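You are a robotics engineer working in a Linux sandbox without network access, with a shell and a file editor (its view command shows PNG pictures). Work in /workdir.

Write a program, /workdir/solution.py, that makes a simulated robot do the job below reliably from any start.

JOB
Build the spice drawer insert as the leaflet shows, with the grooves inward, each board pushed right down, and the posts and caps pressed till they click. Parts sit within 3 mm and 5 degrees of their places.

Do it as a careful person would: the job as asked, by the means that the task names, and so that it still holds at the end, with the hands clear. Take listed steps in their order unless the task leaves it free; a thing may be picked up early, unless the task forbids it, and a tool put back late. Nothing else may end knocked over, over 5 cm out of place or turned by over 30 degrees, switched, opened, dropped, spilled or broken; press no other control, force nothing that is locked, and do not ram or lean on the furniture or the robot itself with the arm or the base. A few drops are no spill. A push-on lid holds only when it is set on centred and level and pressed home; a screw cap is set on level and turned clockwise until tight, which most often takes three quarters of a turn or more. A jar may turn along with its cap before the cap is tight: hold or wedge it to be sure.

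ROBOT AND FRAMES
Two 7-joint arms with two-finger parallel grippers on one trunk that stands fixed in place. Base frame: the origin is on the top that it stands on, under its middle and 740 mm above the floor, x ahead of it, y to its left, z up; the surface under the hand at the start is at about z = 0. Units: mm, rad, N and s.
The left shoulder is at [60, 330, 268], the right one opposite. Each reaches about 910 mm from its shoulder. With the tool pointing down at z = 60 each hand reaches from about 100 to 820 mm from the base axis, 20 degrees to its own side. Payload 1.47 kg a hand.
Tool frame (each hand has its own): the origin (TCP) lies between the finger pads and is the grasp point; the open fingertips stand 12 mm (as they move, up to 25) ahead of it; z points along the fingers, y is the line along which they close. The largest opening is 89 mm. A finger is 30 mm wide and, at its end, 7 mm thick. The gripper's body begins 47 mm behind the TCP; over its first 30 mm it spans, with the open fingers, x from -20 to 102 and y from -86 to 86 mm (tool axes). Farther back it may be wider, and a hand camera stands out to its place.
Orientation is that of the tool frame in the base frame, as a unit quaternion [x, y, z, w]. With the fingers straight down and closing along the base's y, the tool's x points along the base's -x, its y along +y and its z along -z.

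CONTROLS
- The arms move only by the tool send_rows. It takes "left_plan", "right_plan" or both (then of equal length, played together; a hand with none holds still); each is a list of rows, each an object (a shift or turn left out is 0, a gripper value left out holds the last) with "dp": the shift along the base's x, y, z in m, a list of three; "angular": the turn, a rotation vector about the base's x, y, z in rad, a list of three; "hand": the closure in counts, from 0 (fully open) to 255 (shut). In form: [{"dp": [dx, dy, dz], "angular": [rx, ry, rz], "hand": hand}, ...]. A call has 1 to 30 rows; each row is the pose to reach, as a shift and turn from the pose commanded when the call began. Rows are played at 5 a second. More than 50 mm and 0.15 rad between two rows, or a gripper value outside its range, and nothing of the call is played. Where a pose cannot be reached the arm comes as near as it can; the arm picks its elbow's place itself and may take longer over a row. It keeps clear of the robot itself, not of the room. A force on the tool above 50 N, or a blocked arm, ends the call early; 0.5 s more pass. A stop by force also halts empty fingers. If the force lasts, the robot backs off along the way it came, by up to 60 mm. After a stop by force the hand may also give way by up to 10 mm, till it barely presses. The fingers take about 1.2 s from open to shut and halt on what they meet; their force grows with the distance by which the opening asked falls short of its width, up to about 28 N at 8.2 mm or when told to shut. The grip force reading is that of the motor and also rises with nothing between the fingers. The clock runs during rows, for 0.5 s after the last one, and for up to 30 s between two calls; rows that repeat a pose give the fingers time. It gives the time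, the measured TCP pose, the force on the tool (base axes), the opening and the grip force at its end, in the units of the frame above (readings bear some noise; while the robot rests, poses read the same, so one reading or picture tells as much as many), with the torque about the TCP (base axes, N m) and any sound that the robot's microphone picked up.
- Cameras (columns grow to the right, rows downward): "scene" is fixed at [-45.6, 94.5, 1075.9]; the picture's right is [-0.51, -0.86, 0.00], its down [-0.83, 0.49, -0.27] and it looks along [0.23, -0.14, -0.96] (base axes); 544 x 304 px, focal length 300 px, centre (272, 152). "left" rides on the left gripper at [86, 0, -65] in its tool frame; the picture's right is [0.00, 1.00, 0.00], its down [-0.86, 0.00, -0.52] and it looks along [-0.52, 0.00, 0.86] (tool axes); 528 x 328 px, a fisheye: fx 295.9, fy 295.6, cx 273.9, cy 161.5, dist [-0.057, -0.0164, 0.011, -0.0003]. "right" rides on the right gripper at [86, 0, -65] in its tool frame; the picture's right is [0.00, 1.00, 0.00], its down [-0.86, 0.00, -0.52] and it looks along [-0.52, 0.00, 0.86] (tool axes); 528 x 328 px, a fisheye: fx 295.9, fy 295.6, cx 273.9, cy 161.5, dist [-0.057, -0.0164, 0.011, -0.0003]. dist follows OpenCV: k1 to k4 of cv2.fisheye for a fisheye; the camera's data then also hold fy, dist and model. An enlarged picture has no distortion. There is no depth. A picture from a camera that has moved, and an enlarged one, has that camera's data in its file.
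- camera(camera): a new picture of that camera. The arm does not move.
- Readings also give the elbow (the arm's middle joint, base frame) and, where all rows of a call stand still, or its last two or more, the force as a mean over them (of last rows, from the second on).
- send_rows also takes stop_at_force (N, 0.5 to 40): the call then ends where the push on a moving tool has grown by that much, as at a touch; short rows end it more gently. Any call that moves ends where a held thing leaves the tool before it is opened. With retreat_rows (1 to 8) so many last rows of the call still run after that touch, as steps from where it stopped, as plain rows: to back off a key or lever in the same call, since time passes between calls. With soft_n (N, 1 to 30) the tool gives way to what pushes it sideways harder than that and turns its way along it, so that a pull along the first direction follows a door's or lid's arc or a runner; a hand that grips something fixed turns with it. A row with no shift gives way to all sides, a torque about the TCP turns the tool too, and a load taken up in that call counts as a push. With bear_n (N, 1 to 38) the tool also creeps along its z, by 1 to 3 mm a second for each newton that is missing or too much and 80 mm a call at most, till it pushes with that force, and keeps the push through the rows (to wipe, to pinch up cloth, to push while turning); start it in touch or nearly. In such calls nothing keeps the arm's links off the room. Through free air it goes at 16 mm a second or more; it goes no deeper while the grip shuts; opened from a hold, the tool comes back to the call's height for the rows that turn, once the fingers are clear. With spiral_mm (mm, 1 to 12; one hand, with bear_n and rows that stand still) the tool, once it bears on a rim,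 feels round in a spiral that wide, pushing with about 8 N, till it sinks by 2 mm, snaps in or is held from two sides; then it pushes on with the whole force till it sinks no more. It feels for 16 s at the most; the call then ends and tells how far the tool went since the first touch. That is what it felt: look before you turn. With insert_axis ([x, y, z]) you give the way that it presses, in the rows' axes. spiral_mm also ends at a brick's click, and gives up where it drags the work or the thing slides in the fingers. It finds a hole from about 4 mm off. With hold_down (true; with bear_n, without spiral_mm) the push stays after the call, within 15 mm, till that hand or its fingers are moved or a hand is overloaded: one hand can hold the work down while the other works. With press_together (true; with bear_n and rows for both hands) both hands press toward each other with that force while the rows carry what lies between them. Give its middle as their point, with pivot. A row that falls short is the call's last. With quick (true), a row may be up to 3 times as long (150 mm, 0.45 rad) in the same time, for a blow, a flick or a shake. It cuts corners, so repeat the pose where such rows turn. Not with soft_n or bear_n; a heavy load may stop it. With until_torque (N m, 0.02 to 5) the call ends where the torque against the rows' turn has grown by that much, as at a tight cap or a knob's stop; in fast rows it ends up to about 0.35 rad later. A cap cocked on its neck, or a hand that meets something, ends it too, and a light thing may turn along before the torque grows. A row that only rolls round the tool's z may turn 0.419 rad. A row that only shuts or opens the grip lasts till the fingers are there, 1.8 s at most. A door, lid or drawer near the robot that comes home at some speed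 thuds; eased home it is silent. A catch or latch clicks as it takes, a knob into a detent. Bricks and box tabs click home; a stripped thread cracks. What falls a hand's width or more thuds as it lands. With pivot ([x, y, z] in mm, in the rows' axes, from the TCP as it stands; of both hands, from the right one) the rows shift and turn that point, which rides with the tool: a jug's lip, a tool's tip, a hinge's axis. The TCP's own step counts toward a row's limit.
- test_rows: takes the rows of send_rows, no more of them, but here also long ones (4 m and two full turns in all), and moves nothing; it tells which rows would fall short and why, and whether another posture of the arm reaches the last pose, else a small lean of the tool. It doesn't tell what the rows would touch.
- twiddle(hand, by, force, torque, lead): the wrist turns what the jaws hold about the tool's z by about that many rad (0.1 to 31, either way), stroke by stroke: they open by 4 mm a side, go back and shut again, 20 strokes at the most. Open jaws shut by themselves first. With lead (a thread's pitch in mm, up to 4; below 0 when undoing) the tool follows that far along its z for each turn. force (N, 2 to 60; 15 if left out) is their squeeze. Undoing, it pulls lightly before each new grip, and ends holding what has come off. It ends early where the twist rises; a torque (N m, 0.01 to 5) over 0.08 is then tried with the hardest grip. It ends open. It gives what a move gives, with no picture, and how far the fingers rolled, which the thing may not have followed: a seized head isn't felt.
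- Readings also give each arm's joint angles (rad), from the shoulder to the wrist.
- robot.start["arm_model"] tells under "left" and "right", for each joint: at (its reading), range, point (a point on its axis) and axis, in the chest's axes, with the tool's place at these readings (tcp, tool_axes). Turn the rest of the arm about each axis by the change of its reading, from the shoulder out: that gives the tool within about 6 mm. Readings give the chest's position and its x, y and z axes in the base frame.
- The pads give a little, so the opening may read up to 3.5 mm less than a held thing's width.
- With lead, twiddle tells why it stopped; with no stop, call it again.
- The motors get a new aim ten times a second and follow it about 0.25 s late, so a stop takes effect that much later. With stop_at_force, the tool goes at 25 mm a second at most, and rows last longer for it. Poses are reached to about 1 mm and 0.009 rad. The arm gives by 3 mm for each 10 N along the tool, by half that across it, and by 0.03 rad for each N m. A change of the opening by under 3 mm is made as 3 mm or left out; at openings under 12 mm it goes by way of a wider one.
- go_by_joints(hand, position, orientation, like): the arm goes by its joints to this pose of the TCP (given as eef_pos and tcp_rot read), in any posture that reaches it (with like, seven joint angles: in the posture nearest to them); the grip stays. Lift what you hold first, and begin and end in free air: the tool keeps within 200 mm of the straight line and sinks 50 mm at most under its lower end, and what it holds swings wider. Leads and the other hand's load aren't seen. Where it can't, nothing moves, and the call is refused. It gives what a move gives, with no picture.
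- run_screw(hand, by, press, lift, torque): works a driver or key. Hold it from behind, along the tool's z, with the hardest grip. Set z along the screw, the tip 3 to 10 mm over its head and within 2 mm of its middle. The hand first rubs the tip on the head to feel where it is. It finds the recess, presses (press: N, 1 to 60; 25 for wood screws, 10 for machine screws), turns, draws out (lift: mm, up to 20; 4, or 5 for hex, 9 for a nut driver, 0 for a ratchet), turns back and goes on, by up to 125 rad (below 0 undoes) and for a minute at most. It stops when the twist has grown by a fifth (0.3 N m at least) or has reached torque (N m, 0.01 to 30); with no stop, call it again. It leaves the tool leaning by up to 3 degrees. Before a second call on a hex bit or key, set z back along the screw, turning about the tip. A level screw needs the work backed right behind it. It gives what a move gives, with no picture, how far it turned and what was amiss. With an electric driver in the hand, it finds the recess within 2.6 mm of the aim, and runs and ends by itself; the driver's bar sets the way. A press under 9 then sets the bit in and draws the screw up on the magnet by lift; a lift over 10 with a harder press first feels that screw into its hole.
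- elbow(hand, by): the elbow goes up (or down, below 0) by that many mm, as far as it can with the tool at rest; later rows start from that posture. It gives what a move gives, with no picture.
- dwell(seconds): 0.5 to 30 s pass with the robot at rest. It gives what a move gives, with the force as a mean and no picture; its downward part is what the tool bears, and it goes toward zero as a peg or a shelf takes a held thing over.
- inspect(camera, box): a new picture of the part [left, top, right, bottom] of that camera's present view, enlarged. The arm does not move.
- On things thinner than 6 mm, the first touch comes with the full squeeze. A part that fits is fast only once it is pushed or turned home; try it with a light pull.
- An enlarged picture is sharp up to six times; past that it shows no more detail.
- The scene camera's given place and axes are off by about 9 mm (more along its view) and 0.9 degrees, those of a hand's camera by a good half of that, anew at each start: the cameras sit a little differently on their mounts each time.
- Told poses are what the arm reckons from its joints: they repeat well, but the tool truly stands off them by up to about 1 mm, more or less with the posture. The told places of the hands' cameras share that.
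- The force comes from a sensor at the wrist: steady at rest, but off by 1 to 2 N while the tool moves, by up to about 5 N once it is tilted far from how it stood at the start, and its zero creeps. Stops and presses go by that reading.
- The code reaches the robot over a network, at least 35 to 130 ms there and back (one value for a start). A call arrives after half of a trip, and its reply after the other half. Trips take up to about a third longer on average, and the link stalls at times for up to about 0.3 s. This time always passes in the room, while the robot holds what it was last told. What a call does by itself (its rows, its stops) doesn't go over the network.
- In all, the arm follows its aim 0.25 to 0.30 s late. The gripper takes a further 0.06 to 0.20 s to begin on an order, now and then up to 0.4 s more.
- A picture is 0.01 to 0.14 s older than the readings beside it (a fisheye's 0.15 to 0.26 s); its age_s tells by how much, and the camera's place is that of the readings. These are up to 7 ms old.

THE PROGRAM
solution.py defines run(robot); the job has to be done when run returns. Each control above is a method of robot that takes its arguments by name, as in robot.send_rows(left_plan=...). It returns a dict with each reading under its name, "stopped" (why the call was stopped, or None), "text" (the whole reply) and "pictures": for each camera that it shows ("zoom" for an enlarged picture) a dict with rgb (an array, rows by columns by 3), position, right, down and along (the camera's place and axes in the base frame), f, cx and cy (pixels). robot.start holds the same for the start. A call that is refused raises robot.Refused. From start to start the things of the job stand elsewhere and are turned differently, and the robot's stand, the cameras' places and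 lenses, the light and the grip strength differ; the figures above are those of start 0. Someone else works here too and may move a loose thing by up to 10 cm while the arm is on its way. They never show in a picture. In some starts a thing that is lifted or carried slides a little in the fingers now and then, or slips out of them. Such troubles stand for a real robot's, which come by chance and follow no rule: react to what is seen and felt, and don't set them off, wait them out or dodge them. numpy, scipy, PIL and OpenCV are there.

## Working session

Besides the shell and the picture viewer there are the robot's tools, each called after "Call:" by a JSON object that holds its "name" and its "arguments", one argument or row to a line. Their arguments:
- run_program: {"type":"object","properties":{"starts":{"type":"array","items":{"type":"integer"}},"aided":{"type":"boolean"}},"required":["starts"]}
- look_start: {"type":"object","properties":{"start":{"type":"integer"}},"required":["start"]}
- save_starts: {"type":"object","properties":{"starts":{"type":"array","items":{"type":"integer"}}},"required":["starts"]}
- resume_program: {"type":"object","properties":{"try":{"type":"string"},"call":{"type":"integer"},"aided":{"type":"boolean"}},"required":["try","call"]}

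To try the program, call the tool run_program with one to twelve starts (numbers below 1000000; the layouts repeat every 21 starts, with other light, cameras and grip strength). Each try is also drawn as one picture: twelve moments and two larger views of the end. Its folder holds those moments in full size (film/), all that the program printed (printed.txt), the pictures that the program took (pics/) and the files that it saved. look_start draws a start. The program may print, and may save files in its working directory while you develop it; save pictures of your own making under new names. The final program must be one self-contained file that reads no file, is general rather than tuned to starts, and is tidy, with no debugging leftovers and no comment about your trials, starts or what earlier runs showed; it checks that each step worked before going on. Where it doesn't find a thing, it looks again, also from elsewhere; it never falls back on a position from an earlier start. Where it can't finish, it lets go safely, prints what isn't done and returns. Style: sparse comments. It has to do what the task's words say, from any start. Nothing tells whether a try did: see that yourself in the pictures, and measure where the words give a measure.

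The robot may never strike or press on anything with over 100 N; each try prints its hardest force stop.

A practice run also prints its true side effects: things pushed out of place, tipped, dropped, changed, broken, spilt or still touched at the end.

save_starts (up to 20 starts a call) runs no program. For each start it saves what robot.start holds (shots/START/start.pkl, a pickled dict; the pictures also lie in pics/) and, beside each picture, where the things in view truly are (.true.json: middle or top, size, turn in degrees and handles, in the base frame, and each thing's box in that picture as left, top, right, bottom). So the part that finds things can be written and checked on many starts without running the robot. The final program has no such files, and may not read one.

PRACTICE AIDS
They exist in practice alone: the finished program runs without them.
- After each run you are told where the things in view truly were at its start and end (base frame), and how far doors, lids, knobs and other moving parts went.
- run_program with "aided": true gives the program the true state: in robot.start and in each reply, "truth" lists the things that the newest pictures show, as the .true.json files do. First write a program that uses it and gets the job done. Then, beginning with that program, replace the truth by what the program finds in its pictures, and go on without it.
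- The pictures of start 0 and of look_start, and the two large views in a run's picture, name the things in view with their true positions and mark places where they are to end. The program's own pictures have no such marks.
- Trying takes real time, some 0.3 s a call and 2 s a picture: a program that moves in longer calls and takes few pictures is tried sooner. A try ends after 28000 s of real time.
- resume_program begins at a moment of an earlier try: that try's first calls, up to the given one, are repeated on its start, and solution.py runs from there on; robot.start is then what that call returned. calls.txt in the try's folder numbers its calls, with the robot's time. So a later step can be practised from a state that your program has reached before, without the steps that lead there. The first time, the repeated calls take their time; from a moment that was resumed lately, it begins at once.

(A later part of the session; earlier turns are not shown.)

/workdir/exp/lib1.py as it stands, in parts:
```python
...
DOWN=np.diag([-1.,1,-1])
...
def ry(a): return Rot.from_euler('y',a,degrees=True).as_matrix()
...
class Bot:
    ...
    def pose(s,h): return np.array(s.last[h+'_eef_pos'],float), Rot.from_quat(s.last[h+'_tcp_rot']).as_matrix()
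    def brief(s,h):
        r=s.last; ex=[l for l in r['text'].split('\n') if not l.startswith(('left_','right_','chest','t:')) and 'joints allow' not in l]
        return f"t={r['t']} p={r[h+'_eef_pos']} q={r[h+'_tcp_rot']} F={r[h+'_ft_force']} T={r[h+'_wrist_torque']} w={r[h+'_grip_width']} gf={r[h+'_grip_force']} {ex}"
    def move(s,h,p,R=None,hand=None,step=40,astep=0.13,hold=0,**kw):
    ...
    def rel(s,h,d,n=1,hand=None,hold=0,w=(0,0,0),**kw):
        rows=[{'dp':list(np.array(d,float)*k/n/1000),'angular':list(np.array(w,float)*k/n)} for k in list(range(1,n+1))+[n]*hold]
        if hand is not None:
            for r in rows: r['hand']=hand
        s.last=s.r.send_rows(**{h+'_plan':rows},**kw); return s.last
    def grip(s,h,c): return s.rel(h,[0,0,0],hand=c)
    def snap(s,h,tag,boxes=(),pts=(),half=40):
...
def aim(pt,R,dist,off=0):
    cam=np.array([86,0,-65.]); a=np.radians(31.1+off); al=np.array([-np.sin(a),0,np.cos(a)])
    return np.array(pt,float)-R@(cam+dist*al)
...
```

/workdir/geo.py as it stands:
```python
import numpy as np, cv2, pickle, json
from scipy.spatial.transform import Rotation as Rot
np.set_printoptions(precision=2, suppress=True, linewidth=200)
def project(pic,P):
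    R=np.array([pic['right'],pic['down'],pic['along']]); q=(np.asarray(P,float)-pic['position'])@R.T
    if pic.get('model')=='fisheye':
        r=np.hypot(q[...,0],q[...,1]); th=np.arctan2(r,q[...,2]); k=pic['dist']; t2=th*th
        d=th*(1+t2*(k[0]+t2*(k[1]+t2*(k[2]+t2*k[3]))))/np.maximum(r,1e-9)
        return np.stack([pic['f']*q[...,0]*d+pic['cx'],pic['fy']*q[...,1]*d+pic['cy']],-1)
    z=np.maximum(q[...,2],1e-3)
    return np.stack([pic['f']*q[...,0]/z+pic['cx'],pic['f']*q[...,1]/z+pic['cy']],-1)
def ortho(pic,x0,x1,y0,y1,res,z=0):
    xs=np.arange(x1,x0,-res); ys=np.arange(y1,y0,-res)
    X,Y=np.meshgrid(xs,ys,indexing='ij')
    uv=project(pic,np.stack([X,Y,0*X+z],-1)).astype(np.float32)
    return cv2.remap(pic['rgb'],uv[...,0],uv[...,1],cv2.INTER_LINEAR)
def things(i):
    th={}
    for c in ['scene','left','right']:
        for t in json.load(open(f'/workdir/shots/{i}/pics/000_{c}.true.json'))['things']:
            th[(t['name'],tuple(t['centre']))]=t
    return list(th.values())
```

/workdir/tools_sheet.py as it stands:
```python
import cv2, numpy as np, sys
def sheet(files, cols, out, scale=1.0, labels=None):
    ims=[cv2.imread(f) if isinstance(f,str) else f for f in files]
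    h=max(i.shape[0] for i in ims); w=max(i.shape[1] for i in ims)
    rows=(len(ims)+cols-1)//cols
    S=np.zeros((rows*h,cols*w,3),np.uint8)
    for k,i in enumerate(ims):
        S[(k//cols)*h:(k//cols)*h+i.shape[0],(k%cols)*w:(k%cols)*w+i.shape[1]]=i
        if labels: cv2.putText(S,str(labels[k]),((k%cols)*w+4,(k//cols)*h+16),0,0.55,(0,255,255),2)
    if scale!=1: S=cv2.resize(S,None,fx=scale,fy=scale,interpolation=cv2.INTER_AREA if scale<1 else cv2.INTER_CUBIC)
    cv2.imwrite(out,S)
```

```bash
cd /workdir; cat > exp/ba0.py <<'E'
import sys,glob; sys.path.insert(0,'/workdir')
from geo import *
from scipy.optimize import least_squares
from scipy.ndimage import map_coordinates, gaussian_filter1d
def rz(a): return Rot.from_euler('z',a,degrees=True).as_matrix()
def fixed(pic,e):
    C=np.array([pic['right'],pic['down'],pic['along']]).T; U,_,V=np.linalg.svd(C); C=U@V
    q=dict(pic); q['position']=pic['position']+C@e[:3]; C2=C@Rot.from_rotvec(np.array(e[3:6])/1000).as_matrix()
    q['right'],q['down'],q['along']=C2.T
    if len(e)>6:
        q['f']=pic['f']*(1+e[6]/1000)
        if 'fy' in q: q['fy']=pic['fy']*(1+e[6]/1000)
    return q
def measure(pic,P,T,S,rad,minamp=12):
    g=pic.setdefault('g',pic['rgb'].astype(np.float32)@np.float32([.35,.45,.2]))
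    u=project(pic,P); t=project(pic,P+0.2*T)-u; t/=np.linalg.norm(t,axis=1)[:,None]+1e-9
    n=np.c_[-t[:,1],t[:,0]]; n*=np.sign(((project(pic,P+0.2*S)-u)*n).sum(1))[:,None]
    s=np.arange(-rad-4,rad+4.01,.5); a=np.arange(-2,3.)
    xy=u[:,None,None]+s[None,:,None,None]*n[:,None,None]+a[None,None,:,None]*t[:,None,None]
    H,W=g.shape; ok=((xy[...,0]>0)&(xy[...,0]<W-1)&(xy[...,1]>0)&(xy[...,1]<H-1)).all((1,2))&(((P-pic['position'])@pic['along'])>5)
    prof=map_coordinates(g,[xy[...,1],xy[...,0]],order=1,mode='nearest').mean(2)
    d=gaussian_filter1d(prof,2,axis=1,order=1)*2
    k=d[:,8:-8].argmax(1)+8; i=np.arange(len(k)); y0,y1,y2=d[i,k-1],d[i,k],d[i,k+1]
    off=s[k]+.5*np.clip(.5*(y0-y2)/np.minimum(y0-2*y1+y2,-1e-6),-1,1)
    ok&=(y1*3>minamp)&(k>8)&(k<len(s)-9)
    return ok,u+off[:,None]*n,n
def rect(cx,cy,a,b,z,step,inward,trim=1.):
    P=[];T=[];S=[]
    for ax,(h,l) in enumerate(((a,b),(b,a))):
        m=max(2,int(2*(l-trim)/step))
        for sg in (1,-1):
            for t in np.linspace(-l+trim,l-trim,m):
                p=[0,0,z];p[ax]=sg*h;p[1-ax]=t;tt=[0,0,0];tt[1-ax]=1;ss=[0,0,0];ss[ax]=-sg*inward
                P.append(np.add(p,[cx,cy,0]));T.append(tt);S.append(ss)
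    return np.array(P,float),np.array(T,float),np.array(S,float)
D0=np.array([150,110,128,88,134,94,6.,0])
def model(d):
    parts=[rect(0,0,D0[0],D0[1],0,4,1),rect(0,0,D0[2],D0[3],0,4,-1)]+[rect(x*D0[4],y*D0[5],6,6,0,1.2,-1,1.5) for x in(1,-1) for y in (1,-1)]
    P,T,S=[np.concatenate([p[i] for p in parts]) for i in range(3)]
    kind=np.concatenate([np.full(len(p[0]),min(i,2)) for i,p in enumerate(parts)])
    return P,T,S,kind
P0,T0,S0,kind=model(D0)
def shape(d):
    P=P0.copy(); ax=np.abs(S0[:,:2])
    P[:,:2]+=(kind==0)[:,None]*ax*np.sign(P0[:,:2])*(d[0:2]-D0[0:2])+(kind==1)[:,None]*ax*np.sign(P0[:,:2])*(d[2:4]-D0[2:4])+(kind==2)[:,None]*(np.sign(P0[:,:2])*(d[4:6]-D0[4:6])+S0[:,:2]*(d[6]-6))
    P[:,2]+=(kind==1)*d[7]
    return P
if __name__=='__main__':
    run=sys.argv[1]
    fs=sorted(glob.glob(run+'/cal*.pkl')); pics=[pickle.load(open(f,'rb'))['pic'] for f in fs]
    x=np.r_[np.zeros(7),328,-197,12,-93,D0]
    def world(x): R=rz(x[10]); return shape(x[11:])@R.T+x[7:10],T0@R.T,S0@R.T
    for it,(rad,zoom,free) in enumerate([(9,0,0),(5,0,0),(3,0,0),(8,1,0),(4,1,1),(4,1,2)]):
        P,T,S=world(x); obs=[]
        for p in pics:
            fish='model' in p
            if not fish and not zoom: continue
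            q=fixed(p,x[:7]); ok,m,n=measure(q,P,T,S,rad if not(fish and zoom) else 2); p['g']=q['g']
            obs.append((p,np.where(ok)[0],m[ok],n[ok]))
        idx=list(range(6))+[7,8,9,10]+(list(range(11,19)) if free else [])+([6] if free>1 else [])
        def res(y,split=False):
            z=x.copy(); z[idx]=y; P,_,_=world(z)
            r=[((project(fixed(p,z[:7]),P[i])-m)*n).sum(1) for p,i,m,n in obs]
            return r if split else np.concatenate(r)
        s=least_squares(res,x[idx],loss='cauchy',f_scale=max(.5,rad/6)); x[idx]=s.x
        r=res(s.x,True); print(it,x,np.median(np.abs(np.concatenate(r))))
    # per view own pose fit
    for k in range(12):
        o=[ob for ob,f in zip(obs,fs) if f'cal{k:02d}' in f]; P,_,_=world(x)
        for sel,name in ((lambda p:'model' in p,'fish'),(lambda p:'model' not in p,'zoom')):
            def rs(y):
                Q=(P-x[7:10])@rz(y[3]).T+x[7:10]+y[:3]
                return np.concatenate([((project(fixed(p,x[:7]),Q[i])-m)*n).sum(1) for p,i,m,n in o if sel(p)])
            s=least_squares(rs,np.zeros(4),loss='cauchy',f_scale=.5); print(k,name,s.x,np.median(np.abs(s.fun)).round(3),len(s.fun),end=' | ')
        print()
    M=[];
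    for f in fs:
        d=pickle.load(open(f,'rb')); p,R=d['pose']; M.append(np.r_[R.T@(d['pic']['position']-p),R.T@d['pic']['along'],R.T@d['pic']['right']])
    print(np.mean(M,0).round(4).tolist())
E
time python3 exp/ba0.py runs/007_start0
```

```text
0 [   8.35   -2.57   -0.04    9.65    2.47   -5.21    0.    327.65 -197.79   11.02  -92.98  150.    110.    128.     88.    134.     94.      6.      0.  ] 0.1944268063515373
1 [   8.34   -2.54   -0.16   10.15    2.61   -5.49    0.    327.55 -197.7    11.18  -92.98  150.    110.    128.     88.    134.     94.      6.      0.  ] 0.21900218828827395
2 [   8.38   -2.53   -0.16   10.15    2.51   -5.45    0.    327.55 -197.72   11.12  -92.98  150.    110.    128.     88.    134.     94.      6.      0.  ] 0.21231658629624123
3 [   8.28   -2.75    0.13   10.93    1.44   -5.78    0.    327.48 -197.73   10.97  -92.95  150.    110.    128.     88.    134.     94.      6.      0.  ] 0.4495888166719916
4 [   8.17   -2.69    0.15   11.19    1.52   -5.66    0.    327.45 -197.71   10.77  -92.97  149.89  109.95  128.01   88.02  134.76   94.78    6.13    0.37] 0.33314079820276327
5 [   8.22   -2.72    0.27   11.12    1.37   -5.71   -0.49  327.46 -197.7    10.87  -92.97  149.85  109.93  128.02   88.02  134.99   95.07    6.41    0.29] 0.3500966907206524
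0 fish [-0.47 -0.72 -0.2  -0.04] 0.137 576 | 0 zoom [ 0.03  0.04 -0.12 -0.01] 0.155 322 | 
1 fish [-1.01 -0.01 -0.3   0.03] 0.136 492 | 1 zoom [-0.04  0.   -0.04 -0.01] 0.13 273 | 
2 fish [-0.49  0.64 -0.15  0.01] 0.124 454 | 2 zoom [ 0.17 -0.17 -0.21 -0.02] 0.154 156 | 
3 fish [-0.16  0.46  0.22  0.08] 0.116 509 | 3 zoom [-0.02 -0.06  0.13  0.01] 0.169 261 | 
4 fish [ 0.01  0.27 -0.4  -0.12] 0.121 255 | 4 zoom [ 0.3   0.   -0.04 -0.04] 0.279 134 | 
5 fish [-0.26 -0.28 -0.26 -0.1 ] 0.143 304 | 5 zoom [ 0.18 -0.06 -0.02 -0.04] 0.18 89 | 
6 fish [-0.31 -0.27 -0.09 -0.06] 0.097 185 | 6 zoom [-0.43  0.24  0.31 -0.14] 0.341 39 | 
7 fish [-0.22 -0.43  0.18 -0.  ] 0.143 305 | 7 zoom [0.1  0.06 0.04 0.01] 0.258 164 | 
8 fish [ 0.06 -0.08 -0.11  0.02] 0.118 181 | 8 zoom [-0.14 -0.1   0.43  0.07] 0.103 28 | 
9 fish [-0.09 -0.67  0.41 -0.06] 0.066 198 | 9 zoom [-218.21   11.42    0.17   -0.06] 0.063 26 | 
10 fish [-0.06 -0.02  0.55  0.01] 0.096 309 | 10 zoom [ 0.05  0.05  0.28 -0.01] 0.242 154 | 
11 fish [-0.33  0.5  -0.07  0.01] 0.113 322 | 11 zoom [ 0.3   0.04 -0.05  0.04] 0.255 111 | 
[85.8549, -0.552, -64.4955, -0.5167, -0.0003, 0.8561, 0.0003, 1.0, 0.0005]
real	0m3.641s
user	0m4.701s
sys	0m0.284s
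```

```bash
cd /workdir; python3 - <<'E'
import re
s=open('exp/ba0.py').read()
s=s.replace("D0=np.array([150,110,128,88,134,94,6.,0])","D0=np.array([150,110,128,88,134,94,6.,0,0,0])")
s=s.replace("    if len(e)>6:","    if 'fy' in q: q['cx']+=OFF[0]; q['cy']+=OFF[1]\n    if len(e)>6:").replace("def fixed","OFF=np.zeros(2)\ndef fixed")
s=s.replace("z=x.copy(); z[idx]=y; P,_,_=world(z)","z=x.copy(); z[idx]=y; P,_,_=world(z); OFF[:]=z[19:21]")
s=s.replace("list(range(11,19))","list(range(11,21))").replace("(4,1,1),(4,1,2)]","(10,1,1),(10,1,1),(6,1,1),(4,1,1),(4,1,2)]")
open('exp/ba0.py','w').write(s)
E
python3 exp/ba0.py runs/007_start0 | tr -s ' ' | tail -16
```

```text
6 [ 8.15 -2.73 -0.11 10.94 1.48 -5.75 0. 327.52 -197.73 11.06 -92.97 149.87 109.95 128.01 88.04 135.02 95.1 6.45 0.31 -0.46 -0.42] 0.2430351944230535
7 [ 8.14 -2.73 -0.08 10.97 1.48 -5.67 0. 327.51 -197.73 11.03 -92.98 149.87 109.95 128.01 88.03 135.02 95.1 6.45 0.32 -0.46 -0.41] 0.23798997675602968
8 [ 8.17 -2.74 0.25 10.98 1.4 -5.72 -1.25 327.5 -197.73 11.03 -92.97 149.88 109.96 128.03 88.04 135.03 95.1 6.45 0.31 -0.47 -0.42] 0.23710267082389053
0 fish [-0.01 -0.09 -0.12 -0.03] 0.134 575 | 0 zoom [-0.03 0.02 -0.1 0. ] 0.167 323 | 
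1 fish [-0.38 0.07 -0.17 0.05] 0.135 493 | 1 zoom [-0.15 0.01 -0.03 -0. ] 0.136 273 | 
2 fish [-0.04 0.16 -0.05 0.03] 0.126 453 | 2 zoom [ 0.08 -0.14 -0.18 -0.02] 0.154 165 | 
3 fish [-0.17 -0.32 0.3 0.09] 0.118 508 | 3 zoom [-0.08 -0.02 0.18 0.01] 0.209 273 | 
4 fish [ 0.14 -0.08 -0.68 -0.08] 0.134 255 | 4 zoom [ 0.18 0.07 -0.15 -0.04] 0.305 148 | 
5 fish [ 0.19 -0.36 -0.37 -0.03] 0.154 302 | 5 zoom [ 0.04 -0.04 -0.03 -0.03] 0.191 97 | 
6 fish [-0.09 -0.1 -0.16 -0.01] 0.103 185 | 6 zoom [-0.34 0.15 0.22 -0.11] 0.182 53 | 
7 fish [ 0.01 -0.18 -0.41 0.04] 0.153 305 | 7 zoom [ 0.04 0. -0.03 0.01] 0.226 181 | 
8 fish [ 0.17 0.19 -0.04 0.01] 0.124 182 | 8 zoom [ 0.54 -0.04 -0.71 -0.01] 0.349 50 | 
9 fish [-0.04 -0.31 0.23 -0.04] 0.07 198 | 9 zoom [ 0.19 0.09 0.1 -0.06] 0.144 45 | 
10 fish [0.39 0.11 0.55 0.05] 0.092 310 | 10 zoom [-0.01 0.02 0.26 0.01] 0.173 163 | 
11 fish [-0. 0.21 0.41 0.03] 0.106 323 | 11 zoom [ 0.2 0.05 -0.05 0.05] 0.209 133 | 
[85.8549, -0.552, -64.4955, -0.5167, -0.0003, 0.8561, 0.0003, 1.0, 0.0005]
```

```bash
cd /workdir; cat exp/lib1.py > solution.py; cat >> solution.py <<'E'
def run(robot):
    b=Bot(robot); h='right'
    b.move('left',[300,480,280],DOWN)
    c=np.array([327.5,-197.73,12]); Rb=rz(-92.97)
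    S=c+Rb@[-135,95,0]
    b.move(h,[330,0,250],rz(-90)@DOWN,hand=130)
    b.move(h,[320,190,150],rz(-90)@DOWN); b.snap(h,'prepick',pts=[[320,190,69]])
    b.move(h,[320,190,62],rz(-90)@DOWN,step=20)
    b.grip(h,255); print('grip',b.brief(h))
    b.move(h,[320,190,150],step=20); print('lift',b.brief(h))
    R=rz(-2.97)@DOWN
    b.move(h,[S[0],S[1],150],R); b.move(h,[S[0],S[1],85],R,step=20); b.snap(h,'hover',boxes=[[214,90,334,240]])
    for dx,dy in ((2,0),(1,0),(-2,0),(-1,0),(0,2),(0,1),(0,-2),(0,-1),(0,0)):
        b.move(h,[S[0]+dx,S[1]+dy,77],R)
        b.rel(h,[0,0,-9],n=6,stop_at_force=3); p,_=b.pose(h); print(dx,dy,p-S,b.brief(h)[:150])
        b.rel(h,[0,0,10])
    b.move(h,[S[0],S[1],77],R)
    b.rel(h,[0,0,-20],n=14,stop_at_force=3); print('touch',b.brief(h))
    for i in range(12):
        b.rel(h,[0,0,-1],hold=1); print(i,b.brief(h))
    b.snap(h,'pressed',boxes=[[214,90,334,240]])
    b.rel(h,[0,0,9],n=3); print('relax',b.brief(h))
    b.grip(h,130); b.move(h,[S[0],S[1],160],R,step=20); b.snap(h,'after',pts=[S+[0,0,50]],half=60)
    # drag
    b.move(h,[c[0],c[1],120],DOWN,hand=0); b.snap(h,'drag0')
    b.move(h,[c[0],c[1],32],DOWN,step=25)
    b.rel(h,[0,0,-12],n=8,stop_at_force=3); print('touch',b.brief(h))
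    b.rel(h,[0,0,-6],n=3); print('press',b.brief(h))
    for i in range(3):
        b.rel(h,[-25,5,0],n=8,w=(0,0,0.05)); print('drag',b.brief(h))
    b.rel(h,[0,0,12],n=3)
    b.move(h,[c[0]-40,c[1],220],DOWN); b.snap(h,'drag1')
E
```

```text
(no output)
```

Call:
{"name": "run_program", "arguments": {
  "starts": [0],
  "aided": true
}}

```text
start 0: the program ran to its end; ended at 87 s after 71 calls; force stops 0; side effects: none; picture: runs/009_start0/film.png
truly, at the start (base frame, mm): insert base middle [328.0, -197.0, 6.0], turned -93.0 degrees; long side middle [310.0, 55.0, 28.0], turned 0.0 degrees; short side middle [275.0, -380.0, 28.0], turned 0.0 degrees; long divider middle [310.0, 125.0, 25.0], turned 0.0 degrees; long side middle [310.0, 20.0, 28.0], turned 0.0 degrees; short side middle [275.0, -415.0, 28.0], turned -180.0 degrees; long divider middle [310.0, 90.0, 25.0], turned 0.0 degrees; short divider middle [275.0, -450.0, 25.0], turned 0.0 degrees; short divider middle [275.0, -485.0, 25.0], turned 0.0 degrees; short divider middle [275.0, -520.0, 25.0], turned 0.0 degrees; corner post middle [59.0, 183.0, 11.0], turned 180.0 degrees; post cap middle [190.0, -614.0, 8.0], turned 159.0 degrees; corner post middle [190.0, 273.0, 11.0], turned -7.0 degrees; post cap middle [262.0, -566.0, 8.0], turned -88.0 degrees; corner post middle [320.0, 190.0, 39.0], turned -90.0 degrees; post cap middle [316.0, -585.0, 8.0], turned -41.0 degrees
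truly, at the end (base frame, mm): insert base middle [314.0, -194.0, 6.0], turned -94.0 degrees; long side middle [310.0, 55.0, 28.0], turned 0.0 degrees; short side middle [275.0, -380.0, 28.0], turned 0.0 degrees; long divider middle [310.0, 125.0, 25.0], turned 0.0 degrees; long side middle [310.0, 20.0, 28.0], turned 0.0 degrees; short side middle [275.0, -415.0, 28.0], turned -180.0 degrees; long divider middle [310.0, 90.0, 25.0], turned 0.0 degrees; short divider middle [275.0, -450.0, 25.0], turned 0.0 degrees; short divider middle [275.0, -485.0, 25.0], turned 0.0 degrees; short divider middle [275.0, -520.0, 25.0], turned 0.0 degrees; corner post middle [59.0, 183.0, 11.0], turned 180.0 degrees; post cap middle [190.0, -614.0, 8.0], turned 159.0 degrees; corner post middle [190.0, 273.0, 11.0], turned -7.0 degrees; post cap middle [262.0, -566.0, 8.0], turned -88.0 degrees; corner post middle [417.0, -65.0, 39.0], turned -4.0 degrees; post cap middle [316.0, -585.0, 8.0], turned -41.0 degrees
's line, as far along as the tool got"]
0 t=55.0 p=[429.7, -67.5, 63.2] q=[0.028, 1.0, 0.0, 0.0] F=[-0.4, -0.2, 2.9] T=[-0.02, 0.04, 0.01] w=22.0 gf=27.8 []
1 t=56.1 p=[429.6, -67.6, 63.1] q=[0.028, 1.0, 0.001, 0.0] F=[-0.3, 0.2, 4.3] T=[0.02, 0.06, 0.01] w=22.0 gf=28.0 []
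2 t=57.1 p=[429.8, -67.2, 63.1] q=[0.028, 1.0, 0.0, -0.001] F=[-1.9, -1.2, 7.3] T=[-0.06, 0.14, 0.01] w=22.0 gf=27.5 []
3 t=58.2 p=[429.7, -67.2, 63.1] q=[0.028, 1.0, 0.001, -0.001] F=[-2.0, -1.0, 8.8] T=[-0.04, 0.15, 0.01] w=22.0 gf=27.7 []
4 t=59.3 p=[429.8, -67.1, 63.0] q=[0.028, 1.0, 0.001, -0.001] F=[-2.5, -1.6, 10.9] T=[-0.07, 0.19, 0.02] w=22.0 gf=28.0 []
5 t=60.3 p=[429.8, -67.1, 63.0] q=[0.028, 1.0, 0.0, -0.001] F=[-3.6, -2.3, 13.2] T=[-0.1, 0.2, 0.02] w=22.0 gf=27.9 []
6 t=61.4 p=[429.8, -67.1, 62.9] q=[0.028, 1.0, 0.0, -0.002] F=[-4.2, -2.9, 15.3] T=[-0.12, 0.28, 0.02] w=22.0 gf=27.4 []
7 t=62.5 p=[429.8, -67.1, 62.7] q=[0.027, 1.0, 0.0, -0.002] F=[-5.0, -3.6, 17.4] T=[-0.15, 0.3, 0.04] w=22.0 gf=27.4 []
8 t=63.5 p=[429.6, -67.2, 61.8] q=[0.028, 1.0, 0.0, -0.002] F=[-6.4, -4.4, 18.4] T=[-0.15, 0.25, 0.03] w=22.0 gf=28.2 ['heard: snap']
9 t=64.6 p=[429.6, -67.2, 61.8] q=[0.027, 1.0, 0.0, -0.001] F=[-6.4, -4.6, 18.5] T=[-0.15, 0.25, 0.05] w=22.0 gf=27.9 []
10 t=65.6 p=[429.5, -67.2, 61.7] q=[0.027, 1.0, 0.0, -0.001] F=[-7.7, -5.4, 22.5] T=[-0.18, 0.26, 0.06] w=22.0 gf=27.9 []
11 t=66.7 p=[429.5, -67.2, 61.7] q=[0.027, 1.0, 0.0, -0.001] F=[-8.7, -5.9, 24.7] T=[-0.2, 0.27, 0.06] w=22.0 gf=27.8 []
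relax t=68.2 p=[429.5, -67.2, 61.7] q=[0.027, 1.0, 0.0, 0.0] F=[-0.1, 0.0, 4.1] T=[-0.02, 0.07, 0.04] w=22.0 gf=27.5 []
touch t=77.0 p=[328.0, -197.1, 24.6] q=[0.0, 1.0, 0.0, 0.0] F=[0.3, -0.1, 0.3] T=[0.02, 0.03, 0.01] w=88.4 gf=0.0 ["stopped in row 7 (right hand): the force on the tool changed by as much as was asked; the commanded pose now lies on the row's line, as far along as the tool got"]
press t=78.3 p=[327.8, -196.7, 24.3] q=[0.0, 1.0, -0.001, 0.0] F=[-6.4, -1.2, 18.8] T=[-0.11, 0.13, 0.0] w=89.3 gf=2.5 []
drag t=80.5 p=[306.8, -190.8, 23.4] q=[-0.019, 1.0, -0.001, 0.004] F=[4.3, -0.1, 10.3] T=[-0.04, 0.13, -0.07] w=89.9 gf=3.7 []
drag t=82.1 p=[299.4, -188.5, 24.1] q=[-0.03, 1.0, -0.001, 0.003] F=[-0.7, -0.1, 3.5] T=[-0.03, 0.11, -0.01] w=88.7 gf=0.9 ['stopped in row 3 (right hand): the held thing left the tool; the commanded pose is now the measured one']
drag t=84.3 p=[275.0, -183.7, 24.7] q=[-0.055, 0.998, 0.0, 0.005] F=[2.1, -0.5, 3.9] T=[0.01, 0.04, 0.03] w=88.7 gf=1.2 []
```

```bash
cd /workdir; D=$(ls -d runs/*/ | tail -1); cat $D/printed.txt | tr -s ' ' | sed -e 's/stopped in row.*/STOP/' | cut -c1-200; python3 -c "
from tools_sheet import *
sheet(['$D/'+x+'.png' for x in ['prepick_z0','hover_z0','pressed_z0','after_z0','hover','after','drag0','drag1']],4,'tmp/s2.png',scale=0.6)
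"
```

```text
grip t=12.1 p=[320.1, 189.1, 62.2] q=[0.706, 0.708, 0.003, 0.0] F=[0.5, 0.2, 0.1] T=[-0.01, 0.05, 0.01] w=22.0 gf=27.5 []
lift t=13.8 p=[320.0, 190.4, 150.5] q=[0.706, 0.708, 0.002, 0.001] F=[0.1, 0.0, -0.4] T=[0.0, 0.02, -0.01] w=22.0 gf=27.7 []
2 0 [ 1.93 0.43 61. ] t=21.1 p=[431.3, -67.4, 73.0] q=[0.028, 1.0, 0.002, 0.002] F=[0.1, -0.1, -0.3] T=[0.02, 0.01, 0.01] w=22.0 gf=28.0 ["STOP
1 0 [ 1.13 0.83 59. ] t=24.8 p=[430.5, -67.0, 71.0] q=[0.024, 1.0, -0.002, -0.001] F=[0.1, 0.1, -0.2] T=[-0.01, 0.01, 0.0] w=22.0 gf=27.9 ["STOP
-2 0 [-2.47 0.73 60.9 ] t=28.2 p=[426.9, -67.1, 72.9] q=[0.028, 1.0, -0.002, 0.0] F=[-0.1, -0.3, 0.6] T=[0.02, 0.0, 0.01] w=22.0 gf=27.6 ["STOP
-1 0 [-0.17 0.73 59. ] t=31.8 p=[429.2, -67.1, 71.0] q=[0.024, 1.0, -0.002, -0.001] F=[0.1, -0.2, -0.2] T=[0.03, 0.0, 0.0] w=22.0 gf=27.7 ["STOP
0 2 [ 0.53 1.63 60. ] t=35.2 p=[429.9, -66.2, 72.0] q=[0.028, 1.0, 0.001, 0.001] F=[0.1, -0.4, 0.1] T=[-0.04, 0.01, 0.01] w=22.0 gf=27.2 ["STOP
0 1 [ 0.63 1.93 60. ] t=38.7 p=[430.0, -65.9, 72.0] q=[0.024, 1.0, -0.003, -0.001] F=[0.0, -0.1, 0.6] T=[-0.01, 0.04, 0.01] w=22.0 gf=28.1 ["STOP
0 -2 [-0.17 -1.27 60.8 ] t=42.1 p=[429.2, -69.1, 72.8] q=[0.028, 1.0, 0.002, 0.002] F=[0.2, 0.1, 0.6] T=[-0.03, 0.03, 0.0] w=22.0 gf=27.4 ["STOP
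0 -1 [ 0.43 -0.07 59.9 ] t=45.7 p=[429.8, -67.9, 71.9] q=[0.024, 1.0, 0.0, -0.001] F=[0.2, 0.6, 0.4] T=[0.04, 0.04, 0.01] w=22.0 gf=28.0 ["STOP
0 0 [ 0.23 0.33 59.2 ] t=49.2 p=[429.6, -67.5, 71.2] q=[0.024, 1.0, 0.0, -0.001] F=[0.2, 0.3, -0.3] T=[-0.01, 0.04, 0.0] w=22.0 gf=28.1 ["STOP
touch t=54.0 p=[429.6, -67.6, 63.2] q=[0.028, 1.0, 0.0, 0.0] F=[0.2, -0.1, 0.5] T=[0.02, 0.04, 0.01] w=22.0 gf=27.7 ["STOP
0 t=55.0 p=[429.7, -67.5, 63.2] q=[0.028, 1.0, 0.0, 0.0] F=[-0.4, -0.2, 2.9] T=[-0.02, 0.04, 0.01] w=22.0 gf=27.8 []
1 t=56.1 p=[429.6, -67.6, 63.1] q=[0.028, 1.0, 0.001, 0.0] F=[-0.3, 0.2, 4.3] T=[0.02, 0.06, 0.01] w=22.0 gf=28.0 []
2 t=57.1 p=[429.8, -67.2, 63.1] q=[0.028, 1.0, 0.0, -0.001] F=[-1.9, -1.2, 7.3] T=[-0.06, 0.14, 0.01] w=22.0 gf=27.5 []
3 t=58.2 p=[429.7, -67.2, 63.1] q=[0.028, 1.0, 0.001, -0.001] F=[-2.0, -1.0, 8.8] T=[-0.04, 0.15, 0.01] w=22.0 gf=27.7 []
4 t=59.3 p=[429.8, -67.1, 63.0] q=[0.028, 1.0, 0.001, -0.001] F=[-2.5, -1.6, 10.9] T=[-0.07, 0.19, 0.02] w=22.0 gf=28.0 []
5 t=60.3 p=[429.8, -67.1, 63.0] q=[0.028, 1.0, 0.0, -0.001] F=[-3.6, -2.3, 13.2] T=[-0.1, 0.2, 0.02] w=22.0 gf=27.9 []
6 t=61.4 p=[429.8, -67.1, 62.9] q=[0.028, 1.0, 0.0, -0.002] F=[-4.2, -2.9, 15.3] T=[-0.12, 0.28, 0.02] w=22.0 gf=27.4 []
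7 t=62.5 p=[429.8, -67.1, 62.7] q=[0.027, 1.0, 0.0, -0.002] F=[-5.0, -3.6, 17.4] T=[-0.15, 0.3, 0.04] w=22.0 gf=27.4 []
8 t=63.5 p=[429.6, -67.2, 61.8] q=[0.028, 1.0, 0.0, -0.002] F=[-6.4, -4.4, 18.4] T=[-0.15, 0.25, 0.03] w=22.0 gf=28.2 ['heard: snap']
9 t=64.6 p=[429.6, -67.2, 61.8] q=[0.027, 1.0, 0.0, -0.001] F=[-6.4, -4.6, 18.5] T=[-0.15, 0.25, 0.05] w=22.0 gf=27.9 []
10 t=65.6 p=[429.5, -67.2, 61.7] q=[0.027, 1.0, 0.0, -0.001] F=[-7.7, -5.4, 22.5] T=[-0.18, 0.26, 0.06] w=22.0 gf=27.9 []
11 t=66.7 p=[429.5, -67.2, 61.7] q=[0.027, 1.0, 0.0, -0.001] F=[-8.7, -5.9, 24.7] T=[-0.2, 0.27, 0.06] w=22.0 gf=27.8 []
relax t=68.2 p=[429.5, -67.2, 61.7] q=[0.027, 1.0, 0.0, 0.0] F=[-0.1, 0.0, 4.1] T=[-0.02, 0.07, 0.04] w=22.0 gf=27.5 []
touch t=77.0 p=[328.0, -197.1, 24.6] q=[0.0, 1.0, 0.0, 0.0] F=[0.3, -0.1, 0.3] T=[0.02, 0.03, 0.01] w=88.4 gf=0.0 ["STOP
press t=78.3 p=[327.8, -196.7, 24.3] q=[0.0, 1.0, -0.001, 0.0] F=[-6.4, -1.2, 18.8] T=[-0.11, 0.13, 0.0] w=89.3 gf=2.5 []
drag t=80.5 p=[306.8, -190.8, 23.4] q=[-0.019, 1.0, -0.001, 0.004] F=[4.3, -0.1, 10.3] T=[-0.04, 0.13, -0.07] w=89.9 gf=3.7 []
drag t=82.1 p=[299.4, -188.5, 24.1] q=[-0.03, 1.0, -0.001, 0.003] F=[-0.7, -0.1, 3.5] T=[-0.03, 0.11, -0.01] w=88.7 gf=0.9 ['STOP
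drag t=84.3 p=[275.0, -183.7, 24.7] q=[-0.055, 0.998, 0.0, 0.005] F=[2.1, -0.5, 3.9] T=[0.01, 0.04, 0.03] w=88.7 gf=1.2 []
```

View /workdir/tmp/s2.png

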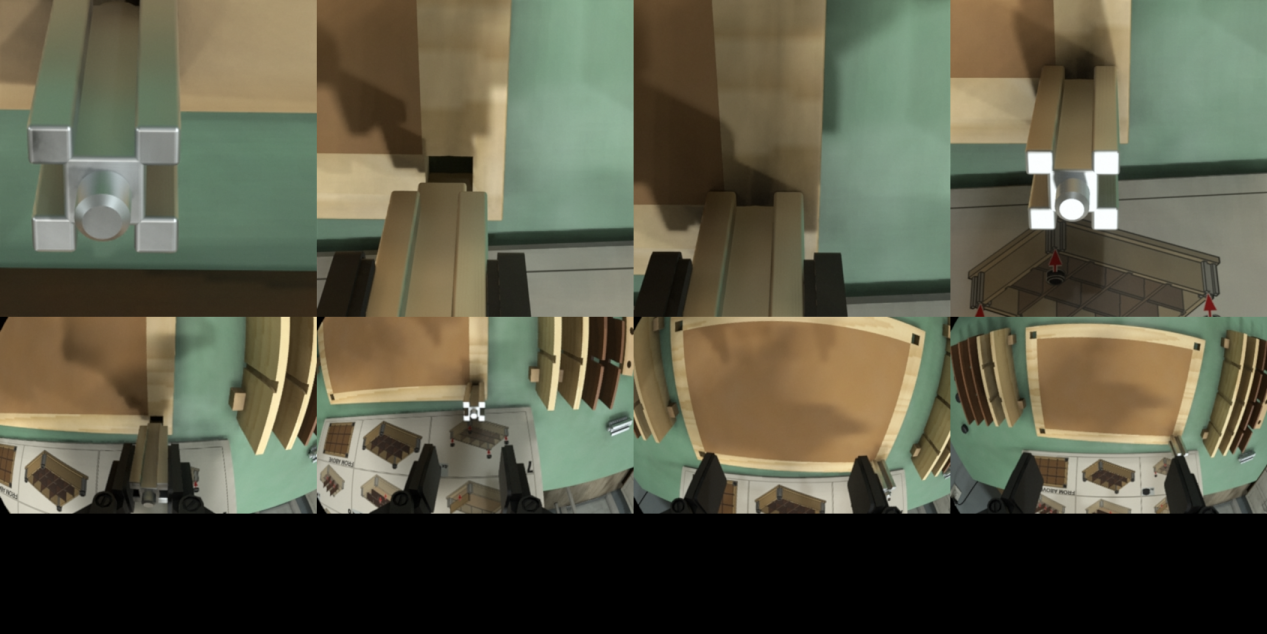

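```bash
cd /workdir; df -h . | tail -1; cat exp/lib1.py > solution.py; cat >> solution.py <<'E'
def rows_to(b,h,wps,hand=None):
    p0,R0=b.pose(h)
    return [{'dp':list((np.array(p,float)-p0)/1000),'angular':list(Rot.from_matrix(R@R0.T).as_rotvec()),**({} if hand is None else {'hand':hand})} for p,R in wps]
def run(robot):
    b=Bot(robot); h='right'
    b.move('left',[330,200,330],DOWN)
    b.move(h,[300,-250,250],DOWN)
    R=rz(-90)@ry(-59)@DOWN
    b.move('left',aim([290,-250,370],R,480),R); print(b.brief('left'))
    b.snap('left','side',boxes=[[170,50,380,280]])
    b.move(h,[300,-250,250],rz(-90)@DOWN); b.snap('left','front0',boxes=[[170,50,380,280]])
    b.grip(h,160); b.snap('left','front160',boxes=[[170,50,380,280]])
    b.grip(h,255); b.snap('left','front255',boxes=[[170,50,380,280]])
    b.move('left',[300,400,300],DOWN)
    b.move(h,[300,-250,200],rz(-45)@DOWN)
    for cnt in (0,150):
      b.grip(h,cnt)
      for yaw,tilt in ((-90,0),(-45,0),(0,-20),(0,-30),(0,-45),(-179,15),(-179,30)):
        R=rz(yaw)@ry(tilt if yaw else -tilt)@DOWN
        if yaw==-179: R=ry(tilt)@rz(yaw)@DOWN
        out=[]
        for z in (30,60,100):
            lo=None
            wps=[([330,-300,150],R)]+[([60+d,-330,z],R) for d in range(220,60,-6)]
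            r=robot.test_rows(right_plan=rows_to(b,h,wps))
            t=r['text']
            if 'row ' in t and 'short' in t:
                k=int(t.split('row ')[1].split(',')[0].split(' ')[0]); out.append((z,220-6*(k-3),t.split('(')[1][7:32],'other' if 'another posture' in t else ''))
            else: out.append((z,'all'))
        print(cnt,yaw,tilt,(R@[0,0,1]),out)
    # long drag
    c=np.array([327.5,-197.73,12])
    b.move(h,[c[0],c[1],120],DOWN,hand=0)
    b.move(h,[c[0],c[1],30],DOWN,step=25)
    b.rel(h,[0,0,-10],n=8,stop_at_force=3); print('touch',b.brief(h))
    b.rel(h,[0,0,0],n=5,bear_n=20); print('bear',b.brief(h))
    b.rel(h,[-70,20,0],n=25,w=(0,0,0.15),bear_n=20); print('drag',b.brief(h))
    b.rel(h,[0,0,20],n=3)
    b.move(h,[c[0]-40,c[1],220],DOWN); b.snap(h,'drag1')
E
```

```text
/dev/vda        252G  1.6G   80G   2% /
```

Call:
{"name": "run_program", "arguments": {
  "starts": [0],
  "aided": true
}}

```text
start 0: the program ran to its end; ended at 44 s after 68 calls; force stops 0; side effects: none; picture: runs/010_start0/film.png
truly, at the start (base frame, mm): insert base middle [328.0, -197.0, 6.0], turned -93.0 degrees; long side middle [310.0, 55.0, 28.0], turned 0.0 degrees; short side middle [275.0, -380.0, 28.0], turned 0.0 degrees; long divider middle [310.0, 125.0, 25.0], turned 0.0 degrees; long side middle [310.0, 20.0, 28.0], turned 0.0 degrees; short side middle [275.0, -415.0, 28.0], turned -180.0 degrees; long divider middle [310.0, 90.0, 25.0], turned 0.0 degrees; short divider middle [275.0, -450.0, 25.0], turned 0.0 degrees; short divider middle [275.0, -485.0, 25.0], turned 0.0 degrees; short divider middle [275.0, -520.0, 25.0], turned 0.0 degrees; corner post middle [59.0, 183.0, 11.0], turned 180.0 degrees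; post cap middle [190.0, -614.0, 8.0], turned 159.0 degrees; corner post middle [190.0, 273.0, 11.0], turned -7.0 degrees; post cap middle [262.0, -566.0, 8.0], turned -88.0 degrees; corner post middle [320.0, 190.0, 39.0], turned -90.0 degrees; post cap middle [316.0, -585.0, 8.0], turned -41.0 degrees
truly, at the end (base frame, mm): insert base middle [268.0, -173.0, 6.0], turned -85.0 degrees; long side middle [310.0, 55.0, 28.0], turned 0.0 degrees; short side middle [275.0, -380.0, 28.0], turned 0.0 degrees; long divider middle [310.0, 125.0, 25.0], turned 0.0 degrees; long side middle [310.0, 20.0, 28.0], turned 0.0 degrees; short side middle [275.0, -415.0, 28.0], turned -180.0 degrees; long divider middle [310.0, 90.0, 25.0], turned 0.0 degrees; short divider middle [275.0, -450.0, 25.0], turned 0.0 degrees; short divider middle [275.0, -485.0, 25.0], turned 0.0 degrees; short divider middle [275.0, -520.0, 25.0], turned 0.0 degrees; corner post middle [59.0, 183.0, 11.0], turned 180.0 degrees; post cap middle [190.0, -614.0, 8.0], turned 159.0 degrees; corner post middle [190.0, 273.0, 11.0], turned -7.0 degrees; post cap middle [262.0, -566.0, 8.0], turned -88.0 degrees; corner post middle [320.0, 190.0, 39.0], turned -90.0 degrees; post cap middle [316.0, -585.0, 8.0], turned -41.0 degrees
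 2, 4 at its end ', '')]
0 0 -20 [-0.34  0.   -0.94] [(30, 148, ' the arm would meet the r', ''), (60, 142, ' the arm would meet the r', ''), (100, 136, ' the arm would meet the r', '')]
0 0 -30 [-0.5   0.   -0.87] [(30, 124, ' the arm would meet the r', ''), (60, 124, ' the arm would meet the r', ''), (100, 118, ' the arm would meet the r', '')]
0 0 -45 [-0.71  0.   -0.71] [(30, 94, ' the arm would meet the r', ''), (60, 88, ' the arm would meet the r', ''), (100, 88, ' the arm would meet the r', '')]
0 -179 15 [-0.26  0.   -0.97] [(30, 112, ' the arm would meet the r', ''), (60, 106, ' the arm would meet the r', ''), (100, 100, ' the arm would meet the r', '')]
0 -179 30 [-0.5   0.   -0.87] [(30, 82, ' the arm would meet the r', ''), (60, 88, ' the arm would meet the r', ''), (100, 76, ' the arm would meet the r', '')]
150 -90 0 [ 0.  0. -1.] [(30, 178, ' the arm would meet the r', ''), (60, 166, ' joint 2, 4 at its end ', ''), (100, 142, ' joint 2, 4 at its end ', '')]
150 -45 0 [ 0.  0. -1.] [(30, 178, ' the arm would meet the r', ''), (60, 166, ' joint 2, 4 at its end ', ''), (100, 142, ' joint 2, 4 at its end ', '')]
150 0 -20 [-0.34  0.   -0.94] [(30, 148, ' the arm would meet the r', ''), (60, 142, ' the arm would meet the r', ''), (100, 136, ' the arm would meet the r', '')]
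150 0 -30 [-0.5   0.   -0.87] [(30, 124, ' the arm would meet the r', ''), (60, 124, ' the arm would meet the r', ''), (100, 118, ' the arm would meet the r', '')]
150 0 -45 [-0.71  0.   -0.71] [(30, 100, ' the arm would meet the r', ''), (60, 112, ' the arm would meet the r', ''), (100, 106, ' the arm would meet the r', '')]
150 -179 15 [-0.26  0.   -0.97] [(30, 112, ' the arm would meet the r', ''), (60, 106, ' the arm would meet the r', ''), (100, 106, ' the arm would meet the r', '')]
150 -179 30 [-0.5   0.   -0.87] [(30, 100, ' the arm would meet the r', ''), (60, 106, ' the arm would meet the r', ''), (100, 106, ' the arm would meet the r', '')]
touch t=34.1 p=[327.8, -198.2, 24.3] q=[0.0, 1.0, 0.002, -0.001] F=[0.5, 0.4, 1.0] T=[-0.05, 0.06, 0.01] w=88.7 gf=0.5 ["stopped in row 7 (right hand): the force on the tool changed by as much as was asked; the commanded pose now lies on the row's line, as far along as the tool got"]
bear t=35.8 p=[328.3, -197.0, 23.7] q=[0.0, 1.0, -0.002, 0.0] F=[-6.8, -2.7, 20.4] T=[-0.32, 0.06, -0.04] w=89.6 gf=1.8 []
drag t=41.4 p=[266.1, -175.0, 20.8] q=[-0.072, 0.997, 0.001, 0.004] F=[10.1, -3.4, 18.9] T=[-0.4, 0.14, 0.16] w=91.6 gf=3.8 []
```

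```bash
cd /workdir; D=$(ls -d runs/*/ | tail -1); cat $D/printed.txt | tr -s ' ' | sed -e 's/stopped in row.*/STOP/; s/the arm would meet the//g' | cut -c1-260; python3 - <<E
from tools_sheet import *
from geo import *
ims=[]
for n in ['side_z0','front0_z0','front160_z0','front255_z0']:
    pic=pickle.load(open('$D/'+n+'.pkl','rb'))['pic']
    X,Z=np.meshgrid(np.arange(430,170,-.7),np.arange(560,210,-.7))
    uv=project(pic,np.stack([X,0*X-250,Z],-1)).astype(np.float32)
    im=cv2.remap(pic['rgb'],uv[...,0],uv[...,1],cv2.INTER_LINEAR)[...,::-1].copy()
    im=(255*(im/255.)**.6).astype(np.uint8)
    for x in range(-100,101,50): cv2.line(im,(int((130+x)/.7),0),(int((130+x)/.7),600),(0,0,255),1)
    for z in range(0,301,50): cv2.line(im,(0,int((310-z)/.7)),(600,int((310-z)/.7)),(0,0,255),1)
    ims.append(im)
sheet(ims,4,'tmp/s2.png')
E
```

```text
STOP None t=7.8 p=[290.3, 132.4, 408.7] q=[0.596, 0.644, -0.339, 0.339] F=[-0.4, -1.1, -1.2] T=[-0.07, -0.04, 0.06] w=88.7 gf=0.1 ['left hand out of reach, approached as far as the arm can: row 14 (row 14: joint 2, 7 at its end (1 is at the shoulder); short by
t=7.8 p=[290.3, 132.4, 408.7] q=[0.596, 0.644, -0.339, 0.339] F=[-0.4, -1.1, -1.2] T=[-0.07, -0.04, 0.06] w=88.7 gf=0.1 ['left hand out of reach, approached as far as the arm can: row 14 (row 14: joint 2, 7 at its end (1 is at the shoulder); short by 2.0 mm an
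0 -90 0 [ 0. 0. -1.] [(30, 178, '  r', ''), (60, 166, ' joint 2, 4 at its end ', ''), (100, 160, '  r', '')]
0 -45 0 [ 0. 0. -1.] [(30, 178, '  r', ''), (60, 166, ' joint 2, 4 at its end ', ''), (100, 142, ' joint 2, 4 at its end ', '')]
0 0 -20 [-0.34 0. -0.94] [(30, 148, '  r', ''), (60, 142, '  r', ''), (100, 136, '  r', '')]
0 0 -30 [-0.5 0. -0.87] [(30, 124, '  r', ''), (60, 124, '  r', ''), (100, 118, '  r', '')]
0 0 -45 [-0.71 0. -0.71] [(30, 94, '  r', ''), (60, 88, '  r', ''), (100, 88, '  r', '')]
0 -179 15 [-0.26 0. -0.97] [(30, 112, '  r', ''), (60, 106, '  r', ''), (100, 100, '  r', '')]
0 -179 30 [-0.5 0. -0.87] [(30, 82, '  r', ''), (60, 88, '  r', ''), (100, 76, '  r', '')]
150 -90 0 [ 0. 0. -1.] [(30, 178, '  r', ''), (60, 166, ' joint 2, 4 at its end ', ''), (100, 142, ' joint 2, 4 at its end ', '')]
150 -45 0 [ 0. 0. -1.] [(30, 178, '  r', ''), (60, 166, ' joint 2, 4 at its end ', ''), (100, 142, ' joint 2, 4 at its end ', '')]
150 0 -20 [-0.34 0. -0.94] [(30, 148, '  r', ''), (60, 142, '  r', ''), (100, 136, '  r', '')]
150 0 -30 [-0.5 0. -0.87] [(30, 124, '  r', ''), (60, 124, '  r', ''), (100, 118, '  r', '')]
150 0 -45 [-0.71 0. -0.71] [(30, 100, '  r', ''), (60, 112, '  r', ''), (100, 106, '  r', '')]
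150 -179 15 [-0.26 0. -0.97] [(30, 112, '  r', ''), (60, 106, '  r', ''), (100, 106, '  r', '')]
150 -179 30 [-0.5 0. -0.87] [(30, 100, '  r', ''), (60, 106, '  r', ''), (100, 106, '  r', '')]
touch t=34.1 p=[327.8, -198.2, 24.3] q=[0.0, 1.0, 0.002, -0.001] F=[0.5, 0.4, 1.0] T=[-0.05, 0.06, 0.01] w=88.7 gf=0.5 ["STOP
bear t=35.8 p=[328.3, -197.0, 23.7] q=[0.0, 1.0, -0.002, 0.0] F=[-6.8, -2.7, 20.4] T=[-0.32, 0.06, -0.04] w=89.6 gf=1.8 []
drag t=41.4 p=[266.1, -175.0, 20.8] q=[-0.072, 0.997, 0.001, 0.004] F=[10.1, -3.4, 18.9] T=[-0.4, 0.14, 0.16] w=91.6 gf=3.8 []
```

View /workdir/tmp/s2.png

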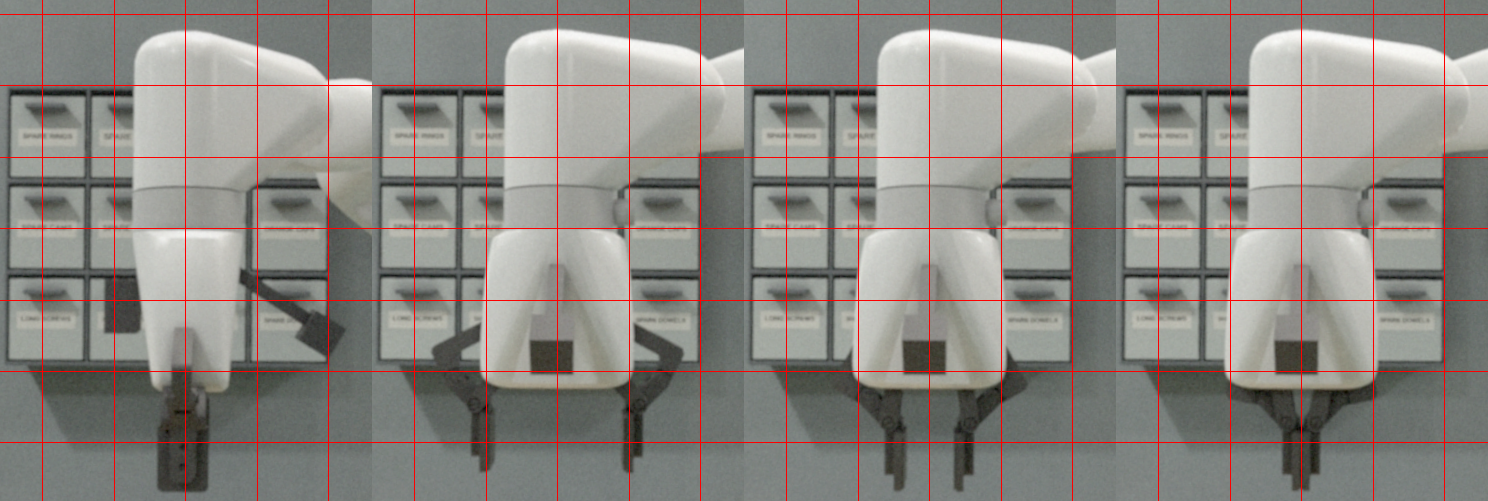

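```bash
cd /workdir; python3 - <<'E'
from tools_sheet import *
from geo import *
ims=[]
for st,y in ((27,30),(22,30)):
    pic=pickle.load(open(f'shots/{st}/start.pkl','rb'))['pictures']['scene']
    X,Z=np.meshgrid(np.arange(800,300,-1.),np.arange(400,-50,-1.))
    uv=project(pic,np.stack([X,0*X+y,Z],-1)).astype(np.float32)
    im=cv2.remap(pic['rgb'],uv[...,0],uv[...,1],cv2.INTER_CUBIC)[...,::-1].copy()
    for x in range(400,800,100): cv2.line(im,(800-x,0),(800-x,600),(0,0,255),1)
    for z in range(0,301,100): cv2.line(im,(0,400-z),(600,400-z),(0,0,255),1)
    ims.append(im)
a=cv2.imread('runs/010_start0/side_z0.png'); b=cv2.imread('runs/010_start0/front255_z0.png')
ims.append(cv2.resize(np.hstack([a[230:430,190:310],b[230:430,190:310]]),None,fx=2,fy=2))
sheet(ims,3,'tmp/s2.png')
E
```

```text
(no output)
```

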